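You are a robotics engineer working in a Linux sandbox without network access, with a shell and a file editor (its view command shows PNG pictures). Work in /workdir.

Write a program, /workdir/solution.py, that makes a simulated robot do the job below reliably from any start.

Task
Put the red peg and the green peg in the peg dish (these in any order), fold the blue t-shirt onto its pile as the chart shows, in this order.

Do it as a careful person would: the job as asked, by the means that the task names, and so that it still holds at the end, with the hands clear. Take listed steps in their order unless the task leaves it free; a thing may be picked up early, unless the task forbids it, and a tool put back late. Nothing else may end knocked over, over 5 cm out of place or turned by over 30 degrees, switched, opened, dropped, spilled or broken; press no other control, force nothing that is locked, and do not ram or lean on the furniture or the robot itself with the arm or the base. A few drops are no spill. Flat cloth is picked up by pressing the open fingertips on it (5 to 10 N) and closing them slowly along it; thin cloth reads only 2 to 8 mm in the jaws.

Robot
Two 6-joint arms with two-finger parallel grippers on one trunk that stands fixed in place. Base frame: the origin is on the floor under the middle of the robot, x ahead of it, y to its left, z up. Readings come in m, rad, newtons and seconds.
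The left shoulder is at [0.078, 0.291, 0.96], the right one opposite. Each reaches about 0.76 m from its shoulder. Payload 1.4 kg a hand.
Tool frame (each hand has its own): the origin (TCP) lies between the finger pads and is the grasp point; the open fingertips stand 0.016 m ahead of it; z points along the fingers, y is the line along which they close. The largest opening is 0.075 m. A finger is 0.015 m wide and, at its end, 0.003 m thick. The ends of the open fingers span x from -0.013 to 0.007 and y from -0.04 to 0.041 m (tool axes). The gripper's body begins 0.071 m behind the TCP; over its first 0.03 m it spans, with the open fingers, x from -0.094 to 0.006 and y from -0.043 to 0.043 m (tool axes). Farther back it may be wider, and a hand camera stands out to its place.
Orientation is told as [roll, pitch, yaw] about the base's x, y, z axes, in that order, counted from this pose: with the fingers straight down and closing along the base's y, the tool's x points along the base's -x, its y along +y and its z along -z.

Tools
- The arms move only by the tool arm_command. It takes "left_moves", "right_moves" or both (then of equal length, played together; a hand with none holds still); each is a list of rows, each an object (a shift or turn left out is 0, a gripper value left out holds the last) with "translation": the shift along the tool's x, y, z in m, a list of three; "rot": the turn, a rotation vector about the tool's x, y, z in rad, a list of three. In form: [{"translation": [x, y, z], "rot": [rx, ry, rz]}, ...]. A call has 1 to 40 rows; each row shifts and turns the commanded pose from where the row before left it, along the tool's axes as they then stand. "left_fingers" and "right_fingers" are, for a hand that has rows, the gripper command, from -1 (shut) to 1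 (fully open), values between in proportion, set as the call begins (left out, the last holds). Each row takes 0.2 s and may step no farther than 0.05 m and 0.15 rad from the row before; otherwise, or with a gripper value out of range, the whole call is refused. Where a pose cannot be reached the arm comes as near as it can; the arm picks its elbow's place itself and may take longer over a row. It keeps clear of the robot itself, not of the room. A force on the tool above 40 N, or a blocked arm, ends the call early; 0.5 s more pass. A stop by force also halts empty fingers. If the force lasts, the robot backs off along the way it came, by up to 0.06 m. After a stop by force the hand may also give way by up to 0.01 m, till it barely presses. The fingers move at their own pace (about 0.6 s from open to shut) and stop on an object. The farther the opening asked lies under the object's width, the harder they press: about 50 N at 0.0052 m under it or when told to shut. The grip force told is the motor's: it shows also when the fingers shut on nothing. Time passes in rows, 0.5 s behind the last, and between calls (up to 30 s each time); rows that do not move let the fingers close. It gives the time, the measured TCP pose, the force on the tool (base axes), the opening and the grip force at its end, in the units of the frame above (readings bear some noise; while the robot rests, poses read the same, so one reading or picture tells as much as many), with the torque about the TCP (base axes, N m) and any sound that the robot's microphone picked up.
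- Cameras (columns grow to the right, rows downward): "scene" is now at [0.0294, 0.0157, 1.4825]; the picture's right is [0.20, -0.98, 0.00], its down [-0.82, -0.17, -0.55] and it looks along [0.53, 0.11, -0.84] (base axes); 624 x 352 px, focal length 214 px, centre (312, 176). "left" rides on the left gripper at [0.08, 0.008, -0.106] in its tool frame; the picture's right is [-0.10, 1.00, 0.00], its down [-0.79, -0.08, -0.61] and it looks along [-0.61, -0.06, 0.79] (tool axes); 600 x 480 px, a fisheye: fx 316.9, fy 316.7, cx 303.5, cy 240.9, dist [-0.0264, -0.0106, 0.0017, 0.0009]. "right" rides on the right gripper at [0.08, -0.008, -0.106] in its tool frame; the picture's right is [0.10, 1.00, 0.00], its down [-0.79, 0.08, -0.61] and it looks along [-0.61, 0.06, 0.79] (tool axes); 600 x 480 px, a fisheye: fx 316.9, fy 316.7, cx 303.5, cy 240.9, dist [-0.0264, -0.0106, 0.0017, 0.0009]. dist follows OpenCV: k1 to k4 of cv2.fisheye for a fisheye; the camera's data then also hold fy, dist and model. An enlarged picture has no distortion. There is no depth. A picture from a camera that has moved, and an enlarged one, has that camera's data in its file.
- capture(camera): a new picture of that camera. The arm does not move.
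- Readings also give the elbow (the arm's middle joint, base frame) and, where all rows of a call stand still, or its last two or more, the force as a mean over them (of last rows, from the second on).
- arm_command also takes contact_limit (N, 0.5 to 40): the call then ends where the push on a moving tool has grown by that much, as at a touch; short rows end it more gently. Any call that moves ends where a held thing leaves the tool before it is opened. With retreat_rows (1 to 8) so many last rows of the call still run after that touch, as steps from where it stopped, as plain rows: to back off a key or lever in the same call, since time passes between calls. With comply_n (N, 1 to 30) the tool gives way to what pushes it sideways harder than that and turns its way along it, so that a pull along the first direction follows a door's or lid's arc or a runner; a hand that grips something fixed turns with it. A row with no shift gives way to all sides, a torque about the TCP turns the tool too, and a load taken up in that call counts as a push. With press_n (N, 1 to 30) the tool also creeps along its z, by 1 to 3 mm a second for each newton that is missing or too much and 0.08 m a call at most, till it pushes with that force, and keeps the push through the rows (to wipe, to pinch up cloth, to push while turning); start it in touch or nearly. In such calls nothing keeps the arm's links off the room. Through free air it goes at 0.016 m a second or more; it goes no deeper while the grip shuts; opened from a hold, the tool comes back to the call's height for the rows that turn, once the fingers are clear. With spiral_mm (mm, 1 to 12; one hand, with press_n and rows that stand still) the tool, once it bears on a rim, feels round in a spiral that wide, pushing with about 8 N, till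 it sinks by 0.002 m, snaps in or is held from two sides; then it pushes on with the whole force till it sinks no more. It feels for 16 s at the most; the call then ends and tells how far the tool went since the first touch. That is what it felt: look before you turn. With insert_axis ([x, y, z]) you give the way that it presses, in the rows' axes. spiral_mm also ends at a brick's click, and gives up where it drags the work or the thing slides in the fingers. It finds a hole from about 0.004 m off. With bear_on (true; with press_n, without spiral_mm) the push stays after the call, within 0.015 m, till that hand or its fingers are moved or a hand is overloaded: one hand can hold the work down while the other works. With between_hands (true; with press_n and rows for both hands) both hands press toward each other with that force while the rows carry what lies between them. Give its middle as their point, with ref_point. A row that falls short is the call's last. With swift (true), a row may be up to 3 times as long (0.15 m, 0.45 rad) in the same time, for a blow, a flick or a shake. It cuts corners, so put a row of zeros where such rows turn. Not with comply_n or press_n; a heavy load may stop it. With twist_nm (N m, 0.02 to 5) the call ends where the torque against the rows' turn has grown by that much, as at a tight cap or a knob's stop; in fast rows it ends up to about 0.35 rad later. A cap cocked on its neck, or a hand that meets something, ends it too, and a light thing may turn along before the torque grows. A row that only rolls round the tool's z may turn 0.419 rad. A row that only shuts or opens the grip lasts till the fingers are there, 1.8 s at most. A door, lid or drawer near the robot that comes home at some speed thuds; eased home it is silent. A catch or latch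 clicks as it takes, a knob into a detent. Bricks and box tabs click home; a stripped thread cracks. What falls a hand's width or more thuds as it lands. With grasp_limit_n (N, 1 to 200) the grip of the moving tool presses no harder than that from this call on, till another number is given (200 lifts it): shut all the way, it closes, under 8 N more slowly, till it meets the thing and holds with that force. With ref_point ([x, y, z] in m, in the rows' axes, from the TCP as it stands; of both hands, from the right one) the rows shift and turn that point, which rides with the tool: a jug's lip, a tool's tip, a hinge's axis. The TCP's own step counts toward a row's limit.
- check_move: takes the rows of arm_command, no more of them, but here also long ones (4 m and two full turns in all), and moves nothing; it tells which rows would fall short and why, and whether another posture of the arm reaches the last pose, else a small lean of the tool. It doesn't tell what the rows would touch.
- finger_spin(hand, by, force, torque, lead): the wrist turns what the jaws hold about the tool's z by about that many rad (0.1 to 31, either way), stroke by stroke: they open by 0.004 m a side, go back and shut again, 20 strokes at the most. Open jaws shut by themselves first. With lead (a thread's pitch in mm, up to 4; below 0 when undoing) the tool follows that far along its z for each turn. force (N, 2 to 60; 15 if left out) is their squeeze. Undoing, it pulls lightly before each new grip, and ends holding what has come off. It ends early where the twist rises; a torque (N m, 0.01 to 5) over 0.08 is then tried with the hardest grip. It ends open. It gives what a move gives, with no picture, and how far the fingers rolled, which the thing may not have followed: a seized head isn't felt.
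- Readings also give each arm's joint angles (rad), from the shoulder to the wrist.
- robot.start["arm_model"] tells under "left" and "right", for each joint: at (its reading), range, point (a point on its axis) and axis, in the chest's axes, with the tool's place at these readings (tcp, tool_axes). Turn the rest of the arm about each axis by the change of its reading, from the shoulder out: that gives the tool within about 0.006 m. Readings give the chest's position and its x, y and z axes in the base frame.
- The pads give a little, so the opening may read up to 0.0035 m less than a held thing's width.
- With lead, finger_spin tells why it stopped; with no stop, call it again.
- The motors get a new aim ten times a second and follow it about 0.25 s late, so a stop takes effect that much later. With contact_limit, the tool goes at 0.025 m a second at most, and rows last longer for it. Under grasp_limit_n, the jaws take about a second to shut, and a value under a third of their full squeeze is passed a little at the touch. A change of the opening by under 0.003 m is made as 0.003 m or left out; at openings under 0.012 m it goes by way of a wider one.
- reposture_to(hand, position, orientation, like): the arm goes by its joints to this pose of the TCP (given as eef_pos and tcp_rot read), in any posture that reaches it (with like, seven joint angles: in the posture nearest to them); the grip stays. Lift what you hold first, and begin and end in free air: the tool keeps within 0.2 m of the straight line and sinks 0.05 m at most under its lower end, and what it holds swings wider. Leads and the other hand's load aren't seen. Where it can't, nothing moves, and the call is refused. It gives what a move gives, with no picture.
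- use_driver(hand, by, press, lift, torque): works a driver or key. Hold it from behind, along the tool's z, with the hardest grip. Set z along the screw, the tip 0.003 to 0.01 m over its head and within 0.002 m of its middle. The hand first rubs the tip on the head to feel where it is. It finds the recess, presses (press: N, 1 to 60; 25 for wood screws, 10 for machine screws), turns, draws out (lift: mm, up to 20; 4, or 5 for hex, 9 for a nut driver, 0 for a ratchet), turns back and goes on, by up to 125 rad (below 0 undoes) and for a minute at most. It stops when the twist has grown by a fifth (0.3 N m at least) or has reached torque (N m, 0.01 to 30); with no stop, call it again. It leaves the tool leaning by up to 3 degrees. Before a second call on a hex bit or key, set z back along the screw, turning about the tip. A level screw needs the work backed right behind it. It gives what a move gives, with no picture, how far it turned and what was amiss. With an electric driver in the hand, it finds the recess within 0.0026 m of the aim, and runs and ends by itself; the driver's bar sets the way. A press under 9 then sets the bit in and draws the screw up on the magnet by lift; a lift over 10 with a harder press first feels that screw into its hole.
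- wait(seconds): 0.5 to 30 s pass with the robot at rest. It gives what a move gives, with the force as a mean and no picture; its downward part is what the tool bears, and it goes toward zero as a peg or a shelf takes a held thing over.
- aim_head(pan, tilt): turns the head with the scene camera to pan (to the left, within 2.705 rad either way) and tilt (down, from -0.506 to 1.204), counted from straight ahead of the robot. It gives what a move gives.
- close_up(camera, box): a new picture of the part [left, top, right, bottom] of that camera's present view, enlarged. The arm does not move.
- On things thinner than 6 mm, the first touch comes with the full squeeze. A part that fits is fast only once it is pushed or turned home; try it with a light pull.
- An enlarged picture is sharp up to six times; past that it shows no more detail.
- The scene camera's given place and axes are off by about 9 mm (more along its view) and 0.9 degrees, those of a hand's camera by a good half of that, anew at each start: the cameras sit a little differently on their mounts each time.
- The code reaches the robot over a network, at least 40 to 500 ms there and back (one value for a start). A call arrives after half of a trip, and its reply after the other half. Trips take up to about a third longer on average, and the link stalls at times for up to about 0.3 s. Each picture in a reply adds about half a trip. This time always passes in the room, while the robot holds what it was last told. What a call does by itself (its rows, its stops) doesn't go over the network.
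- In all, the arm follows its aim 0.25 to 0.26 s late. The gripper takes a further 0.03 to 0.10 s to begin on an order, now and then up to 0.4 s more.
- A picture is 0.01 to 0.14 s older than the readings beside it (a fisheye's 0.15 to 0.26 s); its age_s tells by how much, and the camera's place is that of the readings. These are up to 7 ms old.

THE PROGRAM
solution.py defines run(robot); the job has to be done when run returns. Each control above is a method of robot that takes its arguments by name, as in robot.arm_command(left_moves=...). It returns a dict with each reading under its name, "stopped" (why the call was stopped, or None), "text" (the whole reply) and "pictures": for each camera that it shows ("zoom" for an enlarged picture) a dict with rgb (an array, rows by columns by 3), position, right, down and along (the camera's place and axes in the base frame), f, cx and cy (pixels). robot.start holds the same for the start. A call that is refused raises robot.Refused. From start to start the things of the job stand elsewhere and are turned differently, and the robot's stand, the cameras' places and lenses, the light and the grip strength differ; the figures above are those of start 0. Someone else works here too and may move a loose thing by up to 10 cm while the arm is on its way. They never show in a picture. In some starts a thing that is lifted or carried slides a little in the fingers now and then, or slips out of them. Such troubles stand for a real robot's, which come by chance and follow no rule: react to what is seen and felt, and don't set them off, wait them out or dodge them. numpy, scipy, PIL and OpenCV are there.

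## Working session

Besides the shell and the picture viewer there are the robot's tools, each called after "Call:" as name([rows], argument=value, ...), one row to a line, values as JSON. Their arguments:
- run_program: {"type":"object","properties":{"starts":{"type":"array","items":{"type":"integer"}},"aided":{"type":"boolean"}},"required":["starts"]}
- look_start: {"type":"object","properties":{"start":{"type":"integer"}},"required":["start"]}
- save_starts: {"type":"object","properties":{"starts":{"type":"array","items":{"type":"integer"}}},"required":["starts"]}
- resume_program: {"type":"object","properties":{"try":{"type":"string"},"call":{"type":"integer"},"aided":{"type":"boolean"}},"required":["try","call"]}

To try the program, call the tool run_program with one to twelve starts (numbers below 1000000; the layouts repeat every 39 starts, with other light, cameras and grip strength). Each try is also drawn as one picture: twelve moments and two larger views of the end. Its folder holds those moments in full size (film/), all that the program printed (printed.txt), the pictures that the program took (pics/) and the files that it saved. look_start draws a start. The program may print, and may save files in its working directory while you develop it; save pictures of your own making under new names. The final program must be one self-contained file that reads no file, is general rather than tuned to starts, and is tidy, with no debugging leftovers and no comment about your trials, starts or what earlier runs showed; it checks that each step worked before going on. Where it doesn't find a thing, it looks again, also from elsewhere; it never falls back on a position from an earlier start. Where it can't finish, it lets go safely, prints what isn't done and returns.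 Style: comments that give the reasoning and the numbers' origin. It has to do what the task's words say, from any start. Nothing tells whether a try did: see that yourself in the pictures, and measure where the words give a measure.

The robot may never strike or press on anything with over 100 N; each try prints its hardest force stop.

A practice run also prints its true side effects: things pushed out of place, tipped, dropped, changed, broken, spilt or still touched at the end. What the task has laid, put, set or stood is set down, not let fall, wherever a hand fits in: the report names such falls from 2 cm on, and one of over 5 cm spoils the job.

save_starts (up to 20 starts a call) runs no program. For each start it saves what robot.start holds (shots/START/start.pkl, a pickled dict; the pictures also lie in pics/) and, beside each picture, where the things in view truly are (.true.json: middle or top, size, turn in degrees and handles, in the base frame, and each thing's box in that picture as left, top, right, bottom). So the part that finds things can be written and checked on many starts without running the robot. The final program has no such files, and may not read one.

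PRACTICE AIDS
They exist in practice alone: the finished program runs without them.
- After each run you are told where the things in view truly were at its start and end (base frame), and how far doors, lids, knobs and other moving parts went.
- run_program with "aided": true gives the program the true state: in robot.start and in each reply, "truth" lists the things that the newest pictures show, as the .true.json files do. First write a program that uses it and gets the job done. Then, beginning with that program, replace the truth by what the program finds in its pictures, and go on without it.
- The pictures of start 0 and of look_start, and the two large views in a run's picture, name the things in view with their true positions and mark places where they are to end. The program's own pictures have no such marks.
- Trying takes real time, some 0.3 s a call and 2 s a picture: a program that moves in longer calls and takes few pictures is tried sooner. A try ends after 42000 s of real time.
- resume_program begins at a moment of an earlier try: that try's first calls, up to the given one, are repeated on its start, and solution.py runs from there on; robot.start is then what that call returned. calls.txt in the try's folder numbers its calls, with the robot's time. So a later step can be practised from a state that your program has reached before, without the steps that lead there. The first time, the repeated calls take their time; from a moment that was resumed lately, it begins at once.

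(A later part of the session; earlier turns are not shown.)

```bash
cd /workdir && cat p/f_pegs.py p/f_push.py
```

```text
# ---------------------------------------------------------------- the table and the pegs
PEG_HEIGHT, DISH_FLOOR, DISH_RIM, PILE_TOP = 0.016, TABLE + 0.004, TABLE + 0.03, TABLE + 0.042


class Table:
    """Where things are, as the head camera last saw them with the arms parked."""

    def __init__(self, body):
        self.body = body
        body.park()
        body.robot.aim_head(pan=0.0, tilt=1.0)
        self.depth = self.chart = self.pile = None
        self.survey()

    def survey(self):
        self.body.park()
        view = self.view = self.body.scene()
        cloths, self.dish = find_cloths(view), find_dish(view)
        if not cloths or self.dish is None:
            raise Trouble('the shirt or the dish is not in sight')
        room, things = self.body.room, np.any(cloths + [self.dish], 0)
        if self.depth is None:
            self.depth = find_front(view, things)
            self.chart = find_chart(view, things, self.depth)
            room.put('chart', self.chart, TABLE + 0.27)
        self.shirt = cloths[0]
        self.pile = hull(cloths[-1]) if len(cloths) > 1 else np.zeros(MAP_SHAPE, bool)
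        room.put('pile', self.pile, PILE_TOP)
        room.put('dish', self.dish & ~grown(self.dish, -0.006), DISH_RIM)

    def free_ground(self):
        """Map of the distance to the nearest thing or edge."""
        return np.minimum(distance_to(self.shirt | self.pile | self.dish | self.chart), self.depth)


def find_peg(view, colour, allowed):
    """Middle and direction of the peg of that colour within a map region, or None."""
    mask, vivid, light = view.on_level(TABLE + PEG_HEIGHT / 2, getattr(view, colour), view.vivid, view.light)
    found = parts(grown(grown(mask & allowed, 0.006), -0.006), 0.0003)
    for part in sorted(found, key=lambda part: -np.percentile(vivid[part], 90)):
        middle, size, _ = rectangle(part)
        on_table = np.percentile(light[grown(part, 0.03) & ~part], 75) > np.log(120)
        if size[0] < 0.045 and size[1] < 0.11 and on_table:
            return middle, bearing(np.linalg.eigh(np.cov(MAP_POINTS[part].T))[1][:, 1])
    return None


def peg_route(room, peg, goals, max_tilt):
    """The best hand, and its grips on a peg and at one of some goals (point, direction, slack).

    Both grips have nearly the same tilt, so that the peg comes down level.
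    """
    best = (np.inf, None)
    for hand in BOTH:
        cost, q = grips(room, hand, at_height(peg[0], TABLE), peg[1] + np.pi / 2, 0.25, max_tilt)
        for point, direction, slack in goals if len(q) else []:
            cost_to, q_to = grips(room, hand, point, direction + np.pi / 2, slack, max_tilt)
            tilt, tilt_to = (forward(hand, a)[1][:, 2, 0] for a in (q, q_to))
            total = cost[:, None] + cost_to + np.where(np.abs(tilt[:, None] - tilt_to) < 0.14, 0, np.inf)
            if total.size and total.min() < best[0]:
                i, j = np.unravel_index(np.argmin(total), total.shape)
                best = (total.min(), (hand, q[i], q_to[j]))
    return best[1]


def peg_goals(table, colour):
    """Places for a peg in the dish, and free spots on the way there for a change of hands."""
    middle, _, turn = rectangle(table.dish)
    other = find_peg(table.view, 'green' if colour == 'red' else 'red', grown(table.dish, -0.01))
    # The pegs lie side by side, 0.022 m to either side of the dish's middle.
    ways = turn + np.pi / 2 * np.arange(4)
    if other is not None:
        ways = [min(other[1] + np.pi * np.arange(2),
                    key=lambda way: across(heading(way)) @ (other[0] - middle))]
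    free = MAP_POINTS[(table.free_ground() > 0.06) & (MAP_POINTS[..., 0] > 0.24)][::41]
    spots = free[np.argsort(length(free - [0.3, 0.05]))[:40:4]]
    return ([(at_height(middle + 0.022 * across(heading(way)), DISH_FLOOR), way, 0.5) for way in ways],
            [(at_height(spot, TABLE), 0.0, np.pi / 2) for spot in spots])


def has_peg(body, hand):
    return 0.008 < body.opening(hand) < 0.024


def carry_peg(body, table, colour, peg):
    """One try to bring a peg into the dish, or else to where the other hand reaches it."""
    in_dish, on_the_way = peg_goals(table, colour)
    # Look from close by, since the peg may have been moved and the head camera is 0.02 m off.
    for _ in range(3):
        for max_tilt, direct in itertools.product((0.5, 0.75), (True, False)):
            goals = in_dish if direct else [g for g in on_the_way if length(g[0][:2] - peg[0]) > 0.15]
            if route := peg_route(body.room, peg, goals, max_tilt):
                break
        else:
            raise Trouble(f'the {colour} peg is out of reach')
        hand, grip, goal = route
        body.park([1 - hand])
        body.transit({hand: shifted(hand, grip, 0.06 * UP)}, opening=FULL_OPENING)
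        planned, peg = peg, find_peg(body.hand_view(hand), colour, length(MAP_POINTS - peg[0]) < 0.15)
        note('peg', colour, planned, 'hand', hand, 'dish', bool(direct), 'seen', peg)  #dev
        if peg is None:
            return
        if length(peg[0] - planned[0]) < 0.025 and abs(wrap(peg[1] - planned[1], np.pi)) < 0.2:
            break
    low = forward(hand, grip)[0] + at_height(peg[0] - planned[0], 0.0)
    body.press({hand: low}, 5.0, opening=0.042)
    body.fingers([hand], 0.0, grasp_limit_n=25)
    body.lead({hand: [low + 0.06 * UP]}, opening=None if has_peg(body, hand) else 0.042)
    if has_peg(body, hand):
        body.transit({hand: shifted(hand, goal, 0.06 * UP)}, speed=0.24)
    if not has_peg(body, hand):
        return
    low = forward(hand, goal)[0]
    if direct:
        dish = find_dish(body.hand_view(hand))
        note('dish', rectangle(table.dish)[0], dish is not None and rectangle(dish))  #dev
        if dish is not None and rectangle(dish)[1][0] > 0.1:
            low[:2] += rectangle(dish)[0] - rectangle(table.dish)[0]
            body.room.put('dish', dish & ~grown(dish, -0.006), DISH_RIM)
    body.press({hand: low}, 4.0)
    body.fingers([hand], 0.032, grasp_limit_n=200)
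    body.lead({hand: [low + 0.06 * UP]})


def put_pegs(body, table):
    for _ in range(10):
        reach = (table.depth > 0) & (length(MAP_POINTS) < 0.9) & ~table.chart & ~table.pile
        pegs = {colour: find_peg(table.view, colour, reach) for colour in ('red', 'green')}
        loose = [colour for colour, peg in pegs.items()
                 if peg is None or sample(distance_to(table.dish), peg[0]) > -0.008]
        if not loose:
            return
        found = [colour for colour in loose if pegs[colour]]
        if not found:
            raise Trouble(f'the {loose[0]} peg is not in sight')
        carry_peg(body, table, found[0], pegs[found[0]])
        table.survey()
    raise Trouble('the pegs are not in the dish')


# ---------------------------------------------------------------- sliding the pile and the dish
# Both may stand where the shirt has to be spread, and the pile where only one hand reaches it.
# They are slid as far as need be, and back again in the end.
PILE_SIZE, DISH_SIZE = np.array([0.212, 0.176]), np.array([0.13, 0.12])
PUSH_GAP = 0.035        # the fingers come down this far from a side, which covers the head camera's error
CORNERS = np.array([[1, 1], [-1, 1], [-1, -1], [1, -1], [1, 1]]) / 2
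# All pushes that are considered: the way, the side, the slant off its normal (with more, the
# fingers slide along the side), and the turn on the way.
WAYS, SIDES, SLANTS, TURNS = (a.ravel() for a in np.meshgrid(
    np.geomspace(0.008, 0.22, 13), np.arange(4) * np.pi / 2, np.linspace(-0.25, 0.25, 5),
    np.linspace(-3, 3, 5), indexing='ij'))
TURNS = TURNS * WAYS


def placed(points, middle, angle):
    """Points (ahead, to the left) of a thing, for one or many poses of it."""
    ahead = heading(np.asarray(angle))[..., None, :]
    return middle[..., None, :] + points[:, :1] * ahead + points[:, 1:] * across(ahead)


class Box:
    """The pile or the dish: where it stands, where it was found, and how it is slid."""

    def __init__(self, body, name, colour_map, size, top, middle, angle):
        self.body, self.name, self.colour_map, self.size, self.top = body, name, colour_map, size, top
        self.middle, self.angle = middle, angle
        self.border = along_border(CORNERS * size, 0.012)
        self.shortfall = {}                 # by how much pushes fell short, for each hand and side
        self.beside = np.zeros(MAP_SHAPE, bool)     # map of what has its colour but is no part of it
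        self.locate()
        self.home = (self.middle, self.angle)

    def locate(self):
        """Look for the box round where it should be.

        The head sees the near sides low and the far sides high, so the outline is taken at
        two thirds of the height. A shirt on top makes that up to 0.01 m wider all round.
        """
        view = self.body.scene(self.middle + 0.27 * heading(np.arange(8) * np.pi / 4))
        seen = self.colour_map(view, (TABLE + 2 * self.top) / 3) & ~self.beside
        fits = [fit_shape(grown(seen, -rim), self.border, self.middle, self.angle, 0.12, 0.5) for rim in (0, 0.01)]
        misfit, self.middle, self.angle = min(fits, key=lambda fit: fit[0])
        note(self.name, self.middle, np.degrees(self.angle), 'misfit', misfit)  #dev
        if misfit > 0.016:
            raise Trouble(f'the {self.name} is not in sight')
        corners = placed(CORNERS * self.size, self.middle, self.angle)
        self.map = polygon(corners)
        self.cover = hull(self.map | polygon(view.cast(view.pixels(at_height(corners, self.top)), TABLE)))
        self.body.room.put(self.name, self.map, self.top)

    def from_home(self, middle, angle):
        return length(middle - self.home[0]) + self.size[0] / 2 * np.abs(wrap(angle - self.home[1]))

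    def best_pose(self, cost):
        """Of the poses within 0.35 m and 0.4 rad of the present one, that of the least cost."""
        x, y, turn = (a.ravel() for a in np.meshgrid(*[np.linspace(-0.35, 0.35, 71)] * 2, np.linspace(-0.4, 0.4, 9)))
        middles, angles = self.middle + np.stack([x, y], -1), self.angle + turn
        best = np.argmin(cost(middles, angles))
        return middles[best], angles[best]

    def drag(self, cost):
        """Lay the open fingers on the box and draw it to the pose of the least cost.

        At 6 N the fingers hold better on a folded shirt than that does on the table.
        """
        body = self.body
        for _ in range(3):
            middle, angle = self.best_pose(cost)
            note('drag goal', middle, np.degrees(angle), 'cost', cost(self.middle, self.angle), '->', cost(middle, angle))  #dev
            if cost(self.middle, self.angle) < cost(middle, angle) + 0.018:
                return
            shares = np.linspace(0, 1, 7)
            turns, best = shares * (angle - self.angle), (np.inf, None)
            tracks = placed(np.array([[0, 0], [-0.03, 0], [-0.06, 0], [0.04, 0]]),
                            self.middle + np.outer(shares, middle - self.middle), self.angle + turns)
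            del body.room.blocks[self.name]
            for hand, k in itertools.product(BOTH, range(tracks.shape[1])):
                track = at_height(tracks[:, k] + body.offset(hand), self.top)
                costs, poses = grips(body.room, hand, track[0], self.angle + np.pi / 2, np.pi / 2, 0.5)
                axes = forward(hand, poses)[1]
                path = inverse(hand, track[:, None], np.array([turned(axes, turn) for turn in turns]))
                costs += (0.15 * k + 10 * np.maximum(np.maximum(JOINT_MIN - path, path - JOINT_MAX), 0).max((0, 2))
                          + 100 * np.maximum(MARGIN - body.room.clearance(forward(hand, path)[2]), 0).max((0, 2)))
                if costs.size and costs.min() < best[0]:
                    best = (costs.min(), (hand, path[:, np.argmin(costs)]))
            if best[1] is None:
                raise Trouble(f'the {self.name} is out of reach')
            hand, path = best[1]
            note('drag hand', hand, 'cost', best[0])  #dev
            tips = forward(hand, path)[0]
            body.transit({hand: shifted(hand, path[0], 0.05 * UP)}, opening=FULL_OPENING)
            body.press({hand: tips[0]}, 6.0)
            # The soft arm trails a dragging command by some 0.025 m, so that reaches farther.
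            error, lead = body.tip(hand) - tips[0], at_height(0.025 * unit((tips[-1] - tips[0])[:2]), 0.0)
            rows = np.tile(body.joints(), (len(path), 1, 1))
            rows[1:, hand] = [pressing(hand, shifted(hand, q, error + lead), 6.0) for q in path[1:]]
            body.play(rows, [hand], 0.1)
            note('drag short', tips[-1] + error - body.tip(hand))  #dev
            self.middle, self.angle = middle + (body.tip(hand) - error - tips[-1])[:2], angle
            body.lead({hand: [body.tip(hand) + 0.05 * UP]})
            body.park()
            self.locate()

    def _contacts(self):
        """Where each push meets its side, and whether that is possible.

        Friction under a sliding box acts at its corners, so a force whose line passes the middle
        at d bends its way by d / (half diagonal)^2 for each metre. Two fingertips carry the
        force anywhere between them.
        """
        inward, across_side = heading(self.angle + SIDES), np.abs(np.sin(SIDES)) > 0.5
        deep, wide = self.size[1 * across_side] / 2, self.size[1 * ~across_side] / 2
        wanted = -((deep ** 2 + wide ** 2) * TURNS / WAYS + deep * np.sin(SLANTS)) / np.cos(SLANTS)
        aside = np.clip(wanted, 0.055 - wide, wide - 0.055)
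        return aside[:, None] * across(inward) - deep[:, None] * inward, np.abs(wanted - aside) < 0.03

    def _pose(self, k, contact):
        """The best hand, joints and opening with which push k begins, or None.

        The flat side of the fingers faces the box, or their slanting side if they lean well
        back. Where they lean sideways for reach they are brought together, so that the upper
        fingertip stays below the top of the lowest shirt.
        """
        inward = heading(self.angle + SIDES[k])
        lead, lean = (a.ravel() for a in np.meshgrid([-0.05, -0.2, 0.55], np.linspace(-0.7, 0.7, 15)))
        axes = tool_axes(bearing(inward) + np.pi * (lead < 0), lead)
        axes = Rotation.from_rotvec(np.outer(lean, at_height(inward, 0.0))).as_matrix() @ axes
        opening = np.minimum(FULL_OPENING, 0.01 / (np.abs(np.sin(lean)) + 1e-6))
        heights = TABLE + 0.009 + opening / 2 * np.abs(np.sin(lean))
        tips = np.stack([self.middle + contact - PUSH_GAP * inward, self._track(k, contact)[-1]])
        q = inverse(BOTH[:, None, None], at_height(tips, 0.0)[:, None] + np.outer(heights, UP),
                    np.stack([axes, turned(axes, TURNS[k])]))
        spare = np.minimum(q - JOINT_MIN, JOINT_MAX - q).min((1, 3))
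        cost = 2 * lean ** 2 + (lead + 0.2) ** 2 + 2 * np.maximum(0.2 - spare, 0)
        for hand, way in sorted(zip(*np.nonzero(spare > 0.02)), key=cost.__getitem__)[:6]:
            if self.body.room.clearance(forward(hand, q[hand, :, way])[2]).min() > MARGIN / 2:
                return hand, q[hand, 0, way], opening[way]
        return None

    def _track(self, k, contact):
        shares = np.linspace(0, 1, 5)
        ahead = heading(self.angle + SIDES[k] + SLANTS[k] + shares * TURNS[k] / 2)
        return (self.middle + shares[:, None] * WAYS[k] * ahead
                + length(contact) * heading(bearing(contact) + shares * TURNS[k]))

    def _plan(self, cost, room_left):
        """The first of the two pushes that lower the cost most, or None if none is worth making."""
        contacts, possible = self._contacts()
        _, short, spots = np.unique(np.round(contacts / 0.03), True, True, axis=0)
        possible &= np.array([self._pose(k, contacts[k]) is not None for k in short])[spots.ravel()]
        pushes = np.flatnonzero(possible)
        effort = 0.008 + WAYS[pushes] * (0.02 + 0.2 * SLANTS[pushes] ** 2) + 0.01 * np.abs(TURNS[pushes])

        def after(middle, angle):
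            return (middle + WAYS[pushes, None] * heading(angle + (SIDES + SLANTS + TURNS / 2)[pushes]),
                    angle + TURNS[pushes])

        middles, angles = after(self.middle, self.angle)
        once = cost(middles, angles)
        twice = np.min(cost(*after(middles[:, None], angles[:, None])) + effort, -1, initial=np.inf)
        total = effort + np.minimum(once, 0.92 * twice + 0.08 * once) + 3 * np.maximum(-room_left(middles), 0)
        for best in np.argsort(total)[:200]:
            if total[best] > cost(self.middle, self.angle) - 0.006:
                break
            if pose := self._pose(pushes[best], contacts[pushes[best]]):
                return pushes[best], contacts[pushes[best]], *pose
        return None

    def push(self, cost, free):
        """Push the box by its sides to where the cost of its middle and angle is least.

        free maps the distance to other things and to the table's edge.
        """
        body, spare = self.body, min(sample(free, self.middle), self.size[1] / 2 + 0.01)
        for _ in range(8):
            block = body.room.blocks.pop(self.name)
            plan = self._plan(cost, lambda middles: sample(free, middles) - spare)
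            body.room.blocks[self.name] = block
            if not plan:
                return
            k, contact, hand, q, opening = plan
            inward, key, track = heading(self.angle + SIDES[k]), (hand, SIDES[k]), self._track(k, contact)
            goal = track[-1] - length(contact) * heading(bearing(contact) + TURNS[k])
            note('push', self.name, 'side', round(SIDES[k] / np.pi * 2), 'slant', SLANTS[k], 'way', WAYS[k], 'turn', np.degrees(TURNS[k]), 'expect', goal, 'hand', hand, 'opening', opening, 'short', self.shortfall.get(key))  #dev
            above = (self.top - TABLE + 0.03) * UP
            body.transit({hand: shifted(hand, q, above)}, opening=opening)
            del body.room.blocks[self.name]
            tip, axes, _ = forward(hand, q)
            track = tip + at_height(track - track[0] + (PUSH_GAP + self.shortfall.get(key, 0.0)) * inward, 0.0)
            back = track[-1] - at_height(0.025 * inward, 0.0)
            turns = np.array([turned(axes, share * TURNS[k]) for share in (0, 0, 0, 0.25, 0.5, 0.75, 1, 1, 1)])
            body.lead({hand: [tip + 0.025 * UP, tip, *track, back, back + above]}, turns={hand: turns},
                      speed=[0.12, 0.04, 0.06] + [0.1] * 5 + [0.2])
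            body.room.put(self.name, self.map | (length(MAP_POINTS - goal) < self.size[0] / 2), self.top)
            body.park()
            self.middle, self.angle = goal, self.angle + TURNS[k]
            self.locate()
            self.shortfall[key] = np.clip(self.shortfall.get(key, 0.0) + (goal - self.middle) @ inward, -0.025, 0.03)


def find_pile(body, table):
    """The pile is the print with an outline of the right size round it; its angle is that of the collar."""
    view = body.scene(MAP_POINTS[grown(table.shirt | table.pile, 0.03)][::50])
    cloth, border = cloth_map(view, PILE_TOP - 0.014), along_border(CORNERS * PILE_SIZE, 0.012)
    fits = [fit_shape(cloth, border, sun, angle, 0.024, 0.4) for sun, angle in find_prints(view, PILE_TOP)]
    if not fits:
        raise Trouble('the pile is not in sight')
    return Box(body, 'pile', cloth_map, PILE_SIZE, PILE_TOP, *min(fits, key=lambda fit: fit[0])[1:])
```

```bash
cd /workdir && cat p/g_cloth.py p/h_spread.py
```

```text
# ---------------------------------------------------------------- handling cloth
PINCH_OPENING, PINCH_FORCE = 0.04, 6.0    # the ridge between the jaws is half the opening high
PINCH_TILT = 0.45                         # fingers that lean more slide over the cloth
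PINCH_REACH = 0.565                       # from the waist, with that tilt
HOVER = 0.07                              # fingertips pass over any fold at this height


def within(cloth, tip, least=0.022):
    """The point nearest to a tip of the cloth at which both fingertips are on it."""
    inner = MAP_POINTS[grown(cloth, -0.014)]
    gaps = length(inner - tip)
    return inner[np.argmin(np.where(gaps > least, gaps, 1))]


def chord(cloth, point, direction):
    """The first and the last place at which a line through a point lies on the cloth."""
    line = point + np.arange(-0.5, 0.5, CELL / 2)[:, None] * direction
    line = line[sample(cloth.astype(float), line) > 0.5]
    if not len(line):
        raise Slip('the shirt does not lie as it should')
    return line[[0, -1]]


def seen_shift(view, cloth, point, guess, level):
    """How far the cloth round a point lies, in a hand's view, from where a map has it."""
    near = CELL * np.stack(np.mgrid[-32:33, -32:33], -1)
    around = point + guess + CELL * np.stack(np.mgrid[-50:51, -50:51], -1)
    shape = sample(cloth.astype(float), point + near)
    weight = np.exp(-(length(near) / 0.045) ** 2)
    blue = sample(cloth_map(view, level).astype(float), around)
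    known = view.on_level(level, ~view.hidden, points=around)[0]
    misfit = sum(cv2.matchTemplate(a.astype(np.float32), b.astype(np.float32), cv2.TM_CCORR)
                 for a, b in ((known * blue, weight * (1 - shape)), (known * (1 - blue), weight * shape)))
    shifts = CELL * np.stack(np.mgrid[-18:19, -18:19], -1)
    misfit = misfit / weight.sum() + 20 * length(shifts) ** 2       # along a straight edge, stay
    note('shift', guess + shifts.reshape(-1, 2)[np.argmin(misfit)], 'misfit', misfit.min())  #dev
    return guess + shifts.reshape(-1, 2)[np.argmin(misfit)]


def hover(body, cloth, picks, level, height=HOVER, tilt=PINCH_TILT, later=(None, None)):
    """Hold the hands over {hand: (point of a map, direction of the jaws' travel, slack of that)}.

    Each hand's camera then tells where that hand has the point, which is added to its offsets.
    Returns the places at which the hands touch the table there.
    """
    options = [(np.zeros(1), q[None]) for q in body.joints()]
    for hand, (point, closing, slack) in picks.items():
        options[hand] = grips(body.room, hand, at_height(point + body.offset(hand), level - 0.003),
                              closing, slack, tilt, later[hand])
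    poses = best_pair(*options)[1]
    if poses is None:
        raise Slip('the cloth is out of reach')
    body.transit({hand: shifted(hand, poses[hand], height * UP) for hand in picks}, opening=PINCH_OPENING)
    places = {}
    for hand, (point, _, _) in picks.items():
        guess = body.offset(hand)
        body.offsets[hand].append(seen_shift(body.hand_view(hand), cloth, point, guess, level))
        tip, body.pinched[hand], _ = forward(hand, poses[hand])
        places[hand] = tip + at_height(body.offsets[hand][-1] - guess, 0.0)
        note('hover', hand, point, 'closing', np.degrees(bearing(body.pinched[hand][:, 1])), 'tilt', np.arccos(-body.pinched[hand][2, 2]))  #dev
    return places


def pinch(body, cloth, picks, level=TABLE + 0.003, later=(None, None)):
    """Pinch the cloth up at some picks. Returns the points of the map that the hands have come to."""
    body.press(hover(body, cloth, picks, level, later=later), PINCH_FORCE)
    body.fingers(picks, 0.0)
    peek(body, picks)  #dev
    check_hold(body, picks)
    return {hand: body.tip(hand)[:2] - body.offsets[hand][-1] for hand in picks}


def holds(body, hand):
    """Shut jaws read nothing, and one fold of the shirt 0.002 m."""
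    return 0.001 < body.opening(hand) < 0.025


def check_hold(body, hands):
    if not all(holds(body, hand) for hand in hands):
        raise Slip('the cloth is not in the fingers')


def carry(body, stops, speed=0.35, leans=None, swing=True):
    """Lead the held cloth through {hand: points}; the hands tilt as their reach requires.

    Two hands swing round their middle, and turn with the line between them. leans tells for
    each stop which way, and by how many rad, the wrists are to go ahead of the fingers.
    """
    hands = sorted(stops)
    knots = np.stack([np.vstack([body.tip(hand), stops[hand]]) for hand in hands], 1)
    middle, half = knots.mean(1), knots[:, 0] - knots.mean(1)
    values = np.c_[middle, length(half[:, :2]), np.unwrap(bearing(half)), half[:, 2],
                   np.zeros((len(knots), 2)) if leans is None else np.vstack([np.zeros(2), leans])]
    fine = np.linspace(0, len(knots) - 1, 4 * len(knots) - 3)[1:]
    steps = np.stack([np.interp(fine, np.arange(len(knots)), column) for column in values.T], -1)
    half = at_height(steps[:, 3:4] * heading(steps[:, 4]), steps[:, 5])
    turns, axes = swing * (steps[:, 4] - values[0, 4]), {}
    for hand in hands:
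        axes[hand] = np.array([leaned(turned(body.pinched[hand], turn), lean) for turn, lean in zip(turns, steps[:, 6:])])
        body.pinched[hand] = turned(body.pinched[hand], turns[-1])
    body.lead({hand: steps[:, :3] + sign * half for hand, sign in zip(hands, (1, -1))},
              0.012 if leans is None else 0.06, axes, speed=speed)
    check_hold(body, hands)


def let_go(body, hands, wipe=None):
    """Open the fingers and draw them out of the ridge. A wipe along the table, with the jaws
    just ajar, lets the ridge run out through them and lays it flat."""
    body.fingers(hands, PINCH_OPENING if wipe is None else 0.02)
    way = [0.004 * UP, 0.05 * UP] if wipe is None else at_height(np.outer([0.5, 1, 1.1], wipe), [0, 0.004, 0.05])
    body.lead({hand: body.tip(hand) + way for hand in hands}, 0.05, speed=0.24 if wipe is None else 0.12)
    peek(body, hands)  #dev


def spread_of(body):
    return length(body.tip(LEFT) - body.tip(RIGHT))


def abreast(middle, way, spread):
    """Places of the two hands, some way apart, that go side by side along a way toward the robot."""
    return {hand: middle - SIDE[hand] * spread / 2 * across(way) for hand in BOTH}


def lift(body, places, height):
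    """Lift the shirt clear of the table, and bring the hands to {hand: place} at a height."""
    clear = max(TABLE + 0.18, *(body.tip(hand)[2] for hand in places))
    carry(body, {hand: [at_height(body.tip(hand), clear), at_height(place, TABLE + height)]
                 for hand, place in places.items()}, speed=0.4)


def lay(body, ends, way, hung, laid, lowest=0.018, first=()):
    """Lay some length of the hanging shirt down while the hands go along a way to {hand: place}.

    The face that looks along the way goes down. The hands run ahead of the cloth at first, so
    that it leaves the table at 60 degrees and is drawn out flat. Each stop, also of those that
    come first, is a distance from the end and a height.
    """
    stops = [*first, (laid, hung + 0.01), (laid - 0.025, hung - 0.03), (0.23 * laid, hung - 0.49 * laid), (0.0, hung - 0.92 * laid)]
    carry(body, {hand: [at_height(end - back * way, TABLE + max(height, lowest)) for back, height in stops]
                 for hand, end in ends.items()}, speed=0.3)


# ---------------------------------------------------------------- spreading the shirt
# The outline of half the shirt as it lies flat: distance from the middle line, height above the hem.
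PATTERN = np.array([[0.04, 0], [0.148, 0], [0.15, 0.245], [0.19, 0.23], [0.245, 0.305], [0.137, 0.378], [0.052, 0.423]])
HALF_BODY, SHIRT_LENGTH = PATTERN[2, 0], PATTERN[-1, 1]
LONGEST = 0.52                                  # the shirt's diagonal: it hangs no lower than this
FOLDED_WIDTH, FOLDED_LENGTH = 0.182, 0.22       # as the chart and the pile have them
FOLD = FOLDED_WIDTH / 2
TOLERANCE = 0.025                               # by the task, for the size and for the edges on the pile


class Stage:
    """The place on the table where the shirt is worked on, lying sideways, with the pile and the dish.

    "out" runs across the shirt, away from the robot, and "along" to the left.
    """

    def __init__(self, body, table):
        self.body, self.table = body, table
        self.pile = find_pile(body, table)
        self.dish = Box(body, 'dish', dish_map, DISH_SIZE, DISH_RIM, *rectangle(table.dish)[::2])
        x, y, turn = (a.ravel() for a in np.meshgrid(
            np.arange(0.25, 0.6, 0.01), np.arange(-0.36, 0.36, 0.015), np.arange(-1.0, 0.55, 0.1)))
        middle = np.stack([x, y], -1)

        def spots(outs, alongs):
            return placed(np.array(list(itertools.product(outs, alongs))), middle, turn)

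        covered = spots([-0.1, 0, 0.1, 0.2, 0.25], np.linspace(-0.23, 0.23, 5))
        cost = (beyond(0.025 - sample(distance_to(table.chart), covered)).max(1)
                + 3 * beyond(0.005 - sample(table.depth, covered)).max(1)
                + 2 * beyond(0.27 - spots([-0.11], [-0.18, 0.18])[..., 0]).max(1) + 0.05 * turn ** 2)
        for hand in BOTH:
            corners = np.hstack([spots([0.137], [0.197 * SIDE[hand]]), spots([0.18], [0.14 * SIDE[hand]])])
            cost += 6 * beyond(length(corners - WAIST[hand, :2]) - 0.48).max(1) ** 2
        best = np.argmin(cost)
        self.middle, self.out, self.along = middle[best], heading(turn[best]), across(heading(turn[best]))
        note('stage', self.middle, turn[best], 'cost', cost[best])  #dev

    def at(self, out, along=0.0):
        """A place on the stage, as the hands reckon it."""
        offset = (self.body.offset(LEFT) + self.body.offset(RIGHT)) / 2
        return self.middle + offset + out * self.out + along * self.along

    def shirt(self, height=0.003):
        """Map of the shirt, from a picture of the stage or else of the whole table."""
        for region in (self.middle + np.array([[-0.2, -0.38], [0.36, 0.38], [-0.2, 0.38], [0.36, -0.38]]), None):
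            self.view = self.body.scene(region)
            allowed = ~grown(self.pile.cover, 0.012) & ~self.table.chart & (self.table.depth > -0.06)
            if found := parts(cloth_map(self.view, TABLE + height) & allowed & (length(MAP_POINTS) < 0.95), 0.006):
                tell(self.body, 'seen')  #dev
                return found[0]
        raise Trouble('the shirt is not in sight')

    def free(self, *things):
        """Map of the distance to the chart, some other things, and the table's edge."""
        return np.minimum(distance_to(np.any([self.table.chart, *things], 0)), self.table.depth + 0.03)

    def clear(self):
        """Slide the pile and the dish out of the 0.26 m to either side that the shirt takes."""
        for box, side, other in ((self.pile, -1, self.dish), (self.dish, 1, self.pile)):
            def gap(middle, angle):
                return np.min(side * (placed(CORNERS * box.size, middle, angle) - self.middle) @ self.along, -1)

            def cost(middle, angle):
                return (beyond(0.285 - gap(middle, angle)) + 0.2 * box.from_home(middle, angle)
                        + beyond(0.05 - sample(self.table.depth, middle)) + beyond(0.32 - middle[..., 0]))

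            if gap(box.middle, box.angle) < 0.25:
                if box is self.pile:
                    box.drag(cost)
                else:
                    box.push(cost, self.free(other.map, self.shirt()))

    def restore(self):
        for box, other in ((self.pile, self.dish), (self.dish, self.pile)):
            if box.from_home(box.middle, box.angle) > 0.025:
                box.push(box.from_home, self.free(other.map))


class Lie:
    """How the shirt lies, by the outline of its far side: its hem's middle, and its ways across and up."""

    def __init__(self, cloth, stage):
        edge, start = along_border(PATTERN, 0.016) - [0.1, 0.2], MAP_POINTS[cloth].mean(0) + 0.08 * stage.out
        fits = [fit_shape(cloth, edge * [1, -SIDE[hand]], start, bearing(stage.out), 0.12, 0.7) for hand in BOTH]
        # The outer half of the sleeve does not count in the end; it does no harm if that lies tucked in.
        fits = [fit_shape(cloth, edge[edge[:, 0] < 0.08] * [1, -SIDE[hand]], *fits[hand][1:], 0.012, 0.12) for hand in BOTH]
        self.hem_hand = int(np.argmin([fit[0] for fit in fits]))
        misfit, middle, angle = fits[self.hem_hand]
        self.cloth, self.out = cloth, heading(angle)
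        self.up = -SIDE[self.hem_hand] * across(self.out)
        self.origin = middle - 0.1 * self.out - 0.2 * self.up
        # A smooth side fits within 0.005 m, and the shirt then shows 0.11 square metres.
        self.flat = misfit < 0.007 and area(cloth) > 0.09
        point, inward, straight = straight_side(cloth, -self.out)
        self.fold, self.inward = point, -inward
        folds = [(self.at(0, up) - point) @ self.inward for up in (0.0, SHIRT_LENGTH)]
        self.neat = self.flat and straight > 0.22 and all(abs(fold - FOLD) < TOLERANCE for fold in folds)
        note('lie: misfit', misfit, 'area', area(cloth), 'flat', self.flat, 'hem', self.hem_hand, 'turn', np.degrees(angle), 'straight', straight, 'folds', np.array(folds), 'neat', self.neat)  #dev

    def at(self, out, up):
        return self.origin + out * self.out + up * self.up


def hanging(body, stage, hands):
    """How far the shirt hangs below the hands at most, and over half of their spread; and whether its print shows."""
    view, tips = body.scene(), np.array([body.tip(hand) for hand in hands])
    line = np.linspace(tips[0] + at_height(0.06 * stage.along, 0.0), tips[-1] - at_height(0.06 * stage.along, 0.0), 100)
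    drops = np.arange(0.03, tips[0, 2] - TABLE + 0.03, 0.004)
    pixels = view.pixels(line - drops[:, None, None] * UP)
    columns, rows = np.moveaxis(np.clip(pixels, 0, np.array(view.blue.shape[::-1]) - 1).astype(int), -1, 0)
    shown = sample(grown(stage.pile.cover, 0.02).astype(float), view.cast(pixels, TABLE)) == 0
    lowest = np.sort(np.max((view.blue[rows, columns] & shown) * drops[:, None], 0))
    suns = np.count_nonzero((view.sun[rows, columns] & shown)[drops < 0.27])
    note('hung', lowest[-3], 'median', np.median(lowest), 'low quarter', lowest[25], 'sun', suns, 'spread', length(tips[0] - tips[-1])); look(body, 'hung')  #dev
    return np.clip(lowest[-3], 0.18, LONGEST), lowest[40], suns > 15


def draw_taut(body, middle, way, height):
    """Lift the shirt by both hands and part them till it is taut. Returns how far apart they are."""
    lift(body, abreast(middle, way, max(spread_of(body), 0.2)), height)
    # Taut cloth holds the soft arms back by about half of a step.
    while (spread := spread_of(body)) < LONGEST - 0.03:
        carry(body, {hand: [at_height(place, TABLE + height)] for hand, place in abreast(middle, way, spread + 0.045).items()})
        note('spread', spread, 'gain', spread_of(body) - spread)  #dev
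        if spread_of(body) < spread + 0.031:
            break
    return spread_of(body) - 0.015


def best_tip(stage, cloth, hands, direction=None):
    """The hand, and the pick, for the tip that stands out the most in a direction, or else from the middle."""
    border, middle = outline(grown(grown(cloth, -0.007), 0.007)), MAP_POINTS[cloth].mean(0)
    reach = length(border[:, None] - WAIST[hands, :2])
    worth = (length(border - middle) if direction is None else (border - middle) @ unit(direction))
    worth -= 2 * (beyond(reach.min(1) - PINCH_REACH - 0.01) + beyond(0.02 - sample(stage.table.depth, border))
                  + beyond(0.27 - border[:, 0]))
    tip = border[np.argmax(ndimage.uniform_filter1d(worth, 5, mode='wrap'))]
    point = within(cloth, tip)
    return hands[np.argmin(length(tip - WAIST[hands, :2]))], (point, bearing(across(tip - point)), np.pi / 2)


def trail(body, stage, hand):
    """Hang the shirt from one hand and draw its lowest end out on the table, for the other hand."""
    way = SIDE[hand] * stage.along
    lift(body, {hand: stage.at(0.02) - 0.13 * way}, LONGEST + 0.02)
    lay(body, {hand: stage.at(0.02) + 0.21 * way}, way, hanging(body, stage, [hand])[0], 0.35, 0.06)
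    return {1 - hand: -way}


def shake_out(body, stage, newer):
    """Hang the shirt taut between the hands and lay it down. Returns where to look for the next tips.

    What hangs lowest is a corner. While the hands have opposite corners the shirt hangs doubled
    and short; then the newer grip stays, and that corner is the next one.
    """
    spread = draw_taut(body, stage.at(0.16), -stage.out, 0.48)
    hung, mostly, _ = hanging(body, stage, BOTH)
    if hung < 0.36:
        side, older = SIDE[newer], 1 - newer
        ends = abreast(stage.at(-0.1, side * min(0.15 - spread / 2, 0)), -stage.out, spread)
        lay(body, ends, -stage.out, hung, np.clip(0.62 - stage.middle[0], 0.16, hung), 0.08)
        carry(body, {older: [at_height(stage.at(-0.07, -side * min(spread / 2, 0.17)), TABLE + 0.03)]})
        let_go(body, [older])
        body.park([older])
        return {older: stage.out + 0.3 * side * stage.along}
    if mostly > 0.36:
        # It hangs by the hem or the shoulders, and is turned so that it comes to lie sideways.
        way = -stage.along
        middle = stage.at(max(0.0, 0.28 + spread / 2 - stage.middle[0]))
        carry(body, {hand: [at_height(place, TABLE + 0.48)] for hand, place in abreast(middle - 0.2 * way, way, spread).items()})
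        lay(body, abreast(middle + 0.19 * way, way, spread), way, hung, 0.41)
    else:
        lay(body, abreast(stage.at(-0.1), -stage.out, spread), -stage.out, hung, 0.35)
    if body.tip(LEFT)[2] > TABLE + 0.035:
        carry(body, {hand: [at_height(body.tip(hand), TABLE + 0.02)] for hand in BOTH})
    let_go(body, BOTH)
    body.park()
    return {hand: stage.out + SIDE[hand] * stage.along for hand in BOTH}


def turn_over(body, stage, lie):
    """Lift the shirt by the line on which its far side is to be folded, and lay it down toward the robot.

    That turns it over, with that side and its sleeve folded in on top. Returns whether it then
    lies face down.
    """
    hem, shoulder = chord(lie.cloth, lie.at(FOLD - 0.003, 0.2), lie.up)
    hem = chord(lie.cloth, hem + 0.018 * lie.up, lie.out)[1] - (HALF_BODY - FOLD + 0.005) * lie.out
    pinch(body, lie.cloth, {lie.hem_hand: (hem, bearing(lie.out), 0.4),
                            1 - lie.hem_hand: (shoulder - 0.022 * lie.up, bearing(lie.out), 0.4)})
    # The shoulders need the most reach later on, so it is laid as far toward the hem's side as
    # leaves the near hem corner within reach of the other hand.
    shifts = SIDE[lie.hem_hand] * np.linspace(-0.06, 0.03, 10)
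    corners = stage.at(-0.075, shifts[:, None] + 0.18 * SIDE[lie.hem_hand])
    shift = shifts[np.argmin(np.abs(length(corners - WAIST[1 - lie.hem_hand, :2]) - 0.56))]
    # The shoulders lie a little farther out, which leaves both hands room there when the hem comes up.
    out = heading(bearing(stage.out) + 0.07 * SIDE[lie.hem_hand])
    ends = abreast(stage.at(0.008 - FOLD, shift), -out, spread_of(body) + 0.012)
    # The sleeve hangs 0.34 m, curled toward the robot, and is brushed out over the table first,
    # from as far out as the chart allows. The side seam hangs 0.245 m, and is drawn 0.03 m.
    far = min(0.385, *(sample(distance_to(stage.table.chart), end + 0.25 * out) + 0.235 for end in ends.values()))
    lift(body, {hand: end + far * out for hand, end in ends.items()}, 0.365)
    face_down = hanging(body, stage, BOTH)[2]
    lay(body, ends, -out, 0.245, 0.275, first=[(far - 0.01, 0.325), (0.29, 0.3)])
    look(body, 'laid')  #dev
    let_go(body, BOTH)
    body.park()
    return face_down


def put_down(body, stage):
    """Set down on the stage what the hands still hold, and open them."""
    held = [hand for hand in BOTH if holds(body, hand) and body.tip(hand)[2] > TABLE + 0.035]
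    with contextlib.suppress(Slip):
        if held:
            places = abreast(stage.at(0.0), -stage.out, 0.2)
            carry(body, {hand: [at_height(places[hand], max(body.tip(hand)[2], TABLE + 0.12)),
                                at_height(places[hand], TABLE + 0.03)] for hand in held}, swing=False)
    let_go(body, BOTH)
    body.park()


def spread_out(body, stage):
    """Work on the shirt till it lies face down with its near side folded in; returns how it lies."""
    wanted, face_down, tries = {}, False, 0
    for _ in range(ROUNDS):
        cloth = stage.shirt()
        try:
            lie = None if len(wanted) == 1 else Lie(cloth, stage)
            if lie and lie.neat and face_down:
                return lie
            face_down = False
            if lie and lie.flat:
                face_down = turn_over(body, stage, lie)
                wanted = {hand: stage.out + SIDE[hand] * stage.along for hand in BOTH}
                continue
            picks = dict(best_tip(stage, cloth, [hand], direction) for hand, direction in wanted.items())
            # Both far corners are taken at once, unless they are one, or that has twice been in vain.
            tries += len(picks) == 2
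            if not picks or len(picks) == 2 and (tries > 2 or length(picks[LEFT][0] - picks[RIGHT][0]) < 0.18):
                picks, tries = dict([best_tip(stage, cloth, BOTH)]), 0
            note('ROUND', list(picks), 'area', area(cloth))  #dev
            pinch(body, cloth, picks)
            newer = max(picks)
            wanted = shake_out(body, stage, newer) if holds(body, 1 - newer) else trail(body, stage, newer)
        except Slip as slip:
            note('SLIP', slip)  #dev
            put_down(body, stage)
            wanted = {}
    raise Trouble('the shirt could not be spread out')
```

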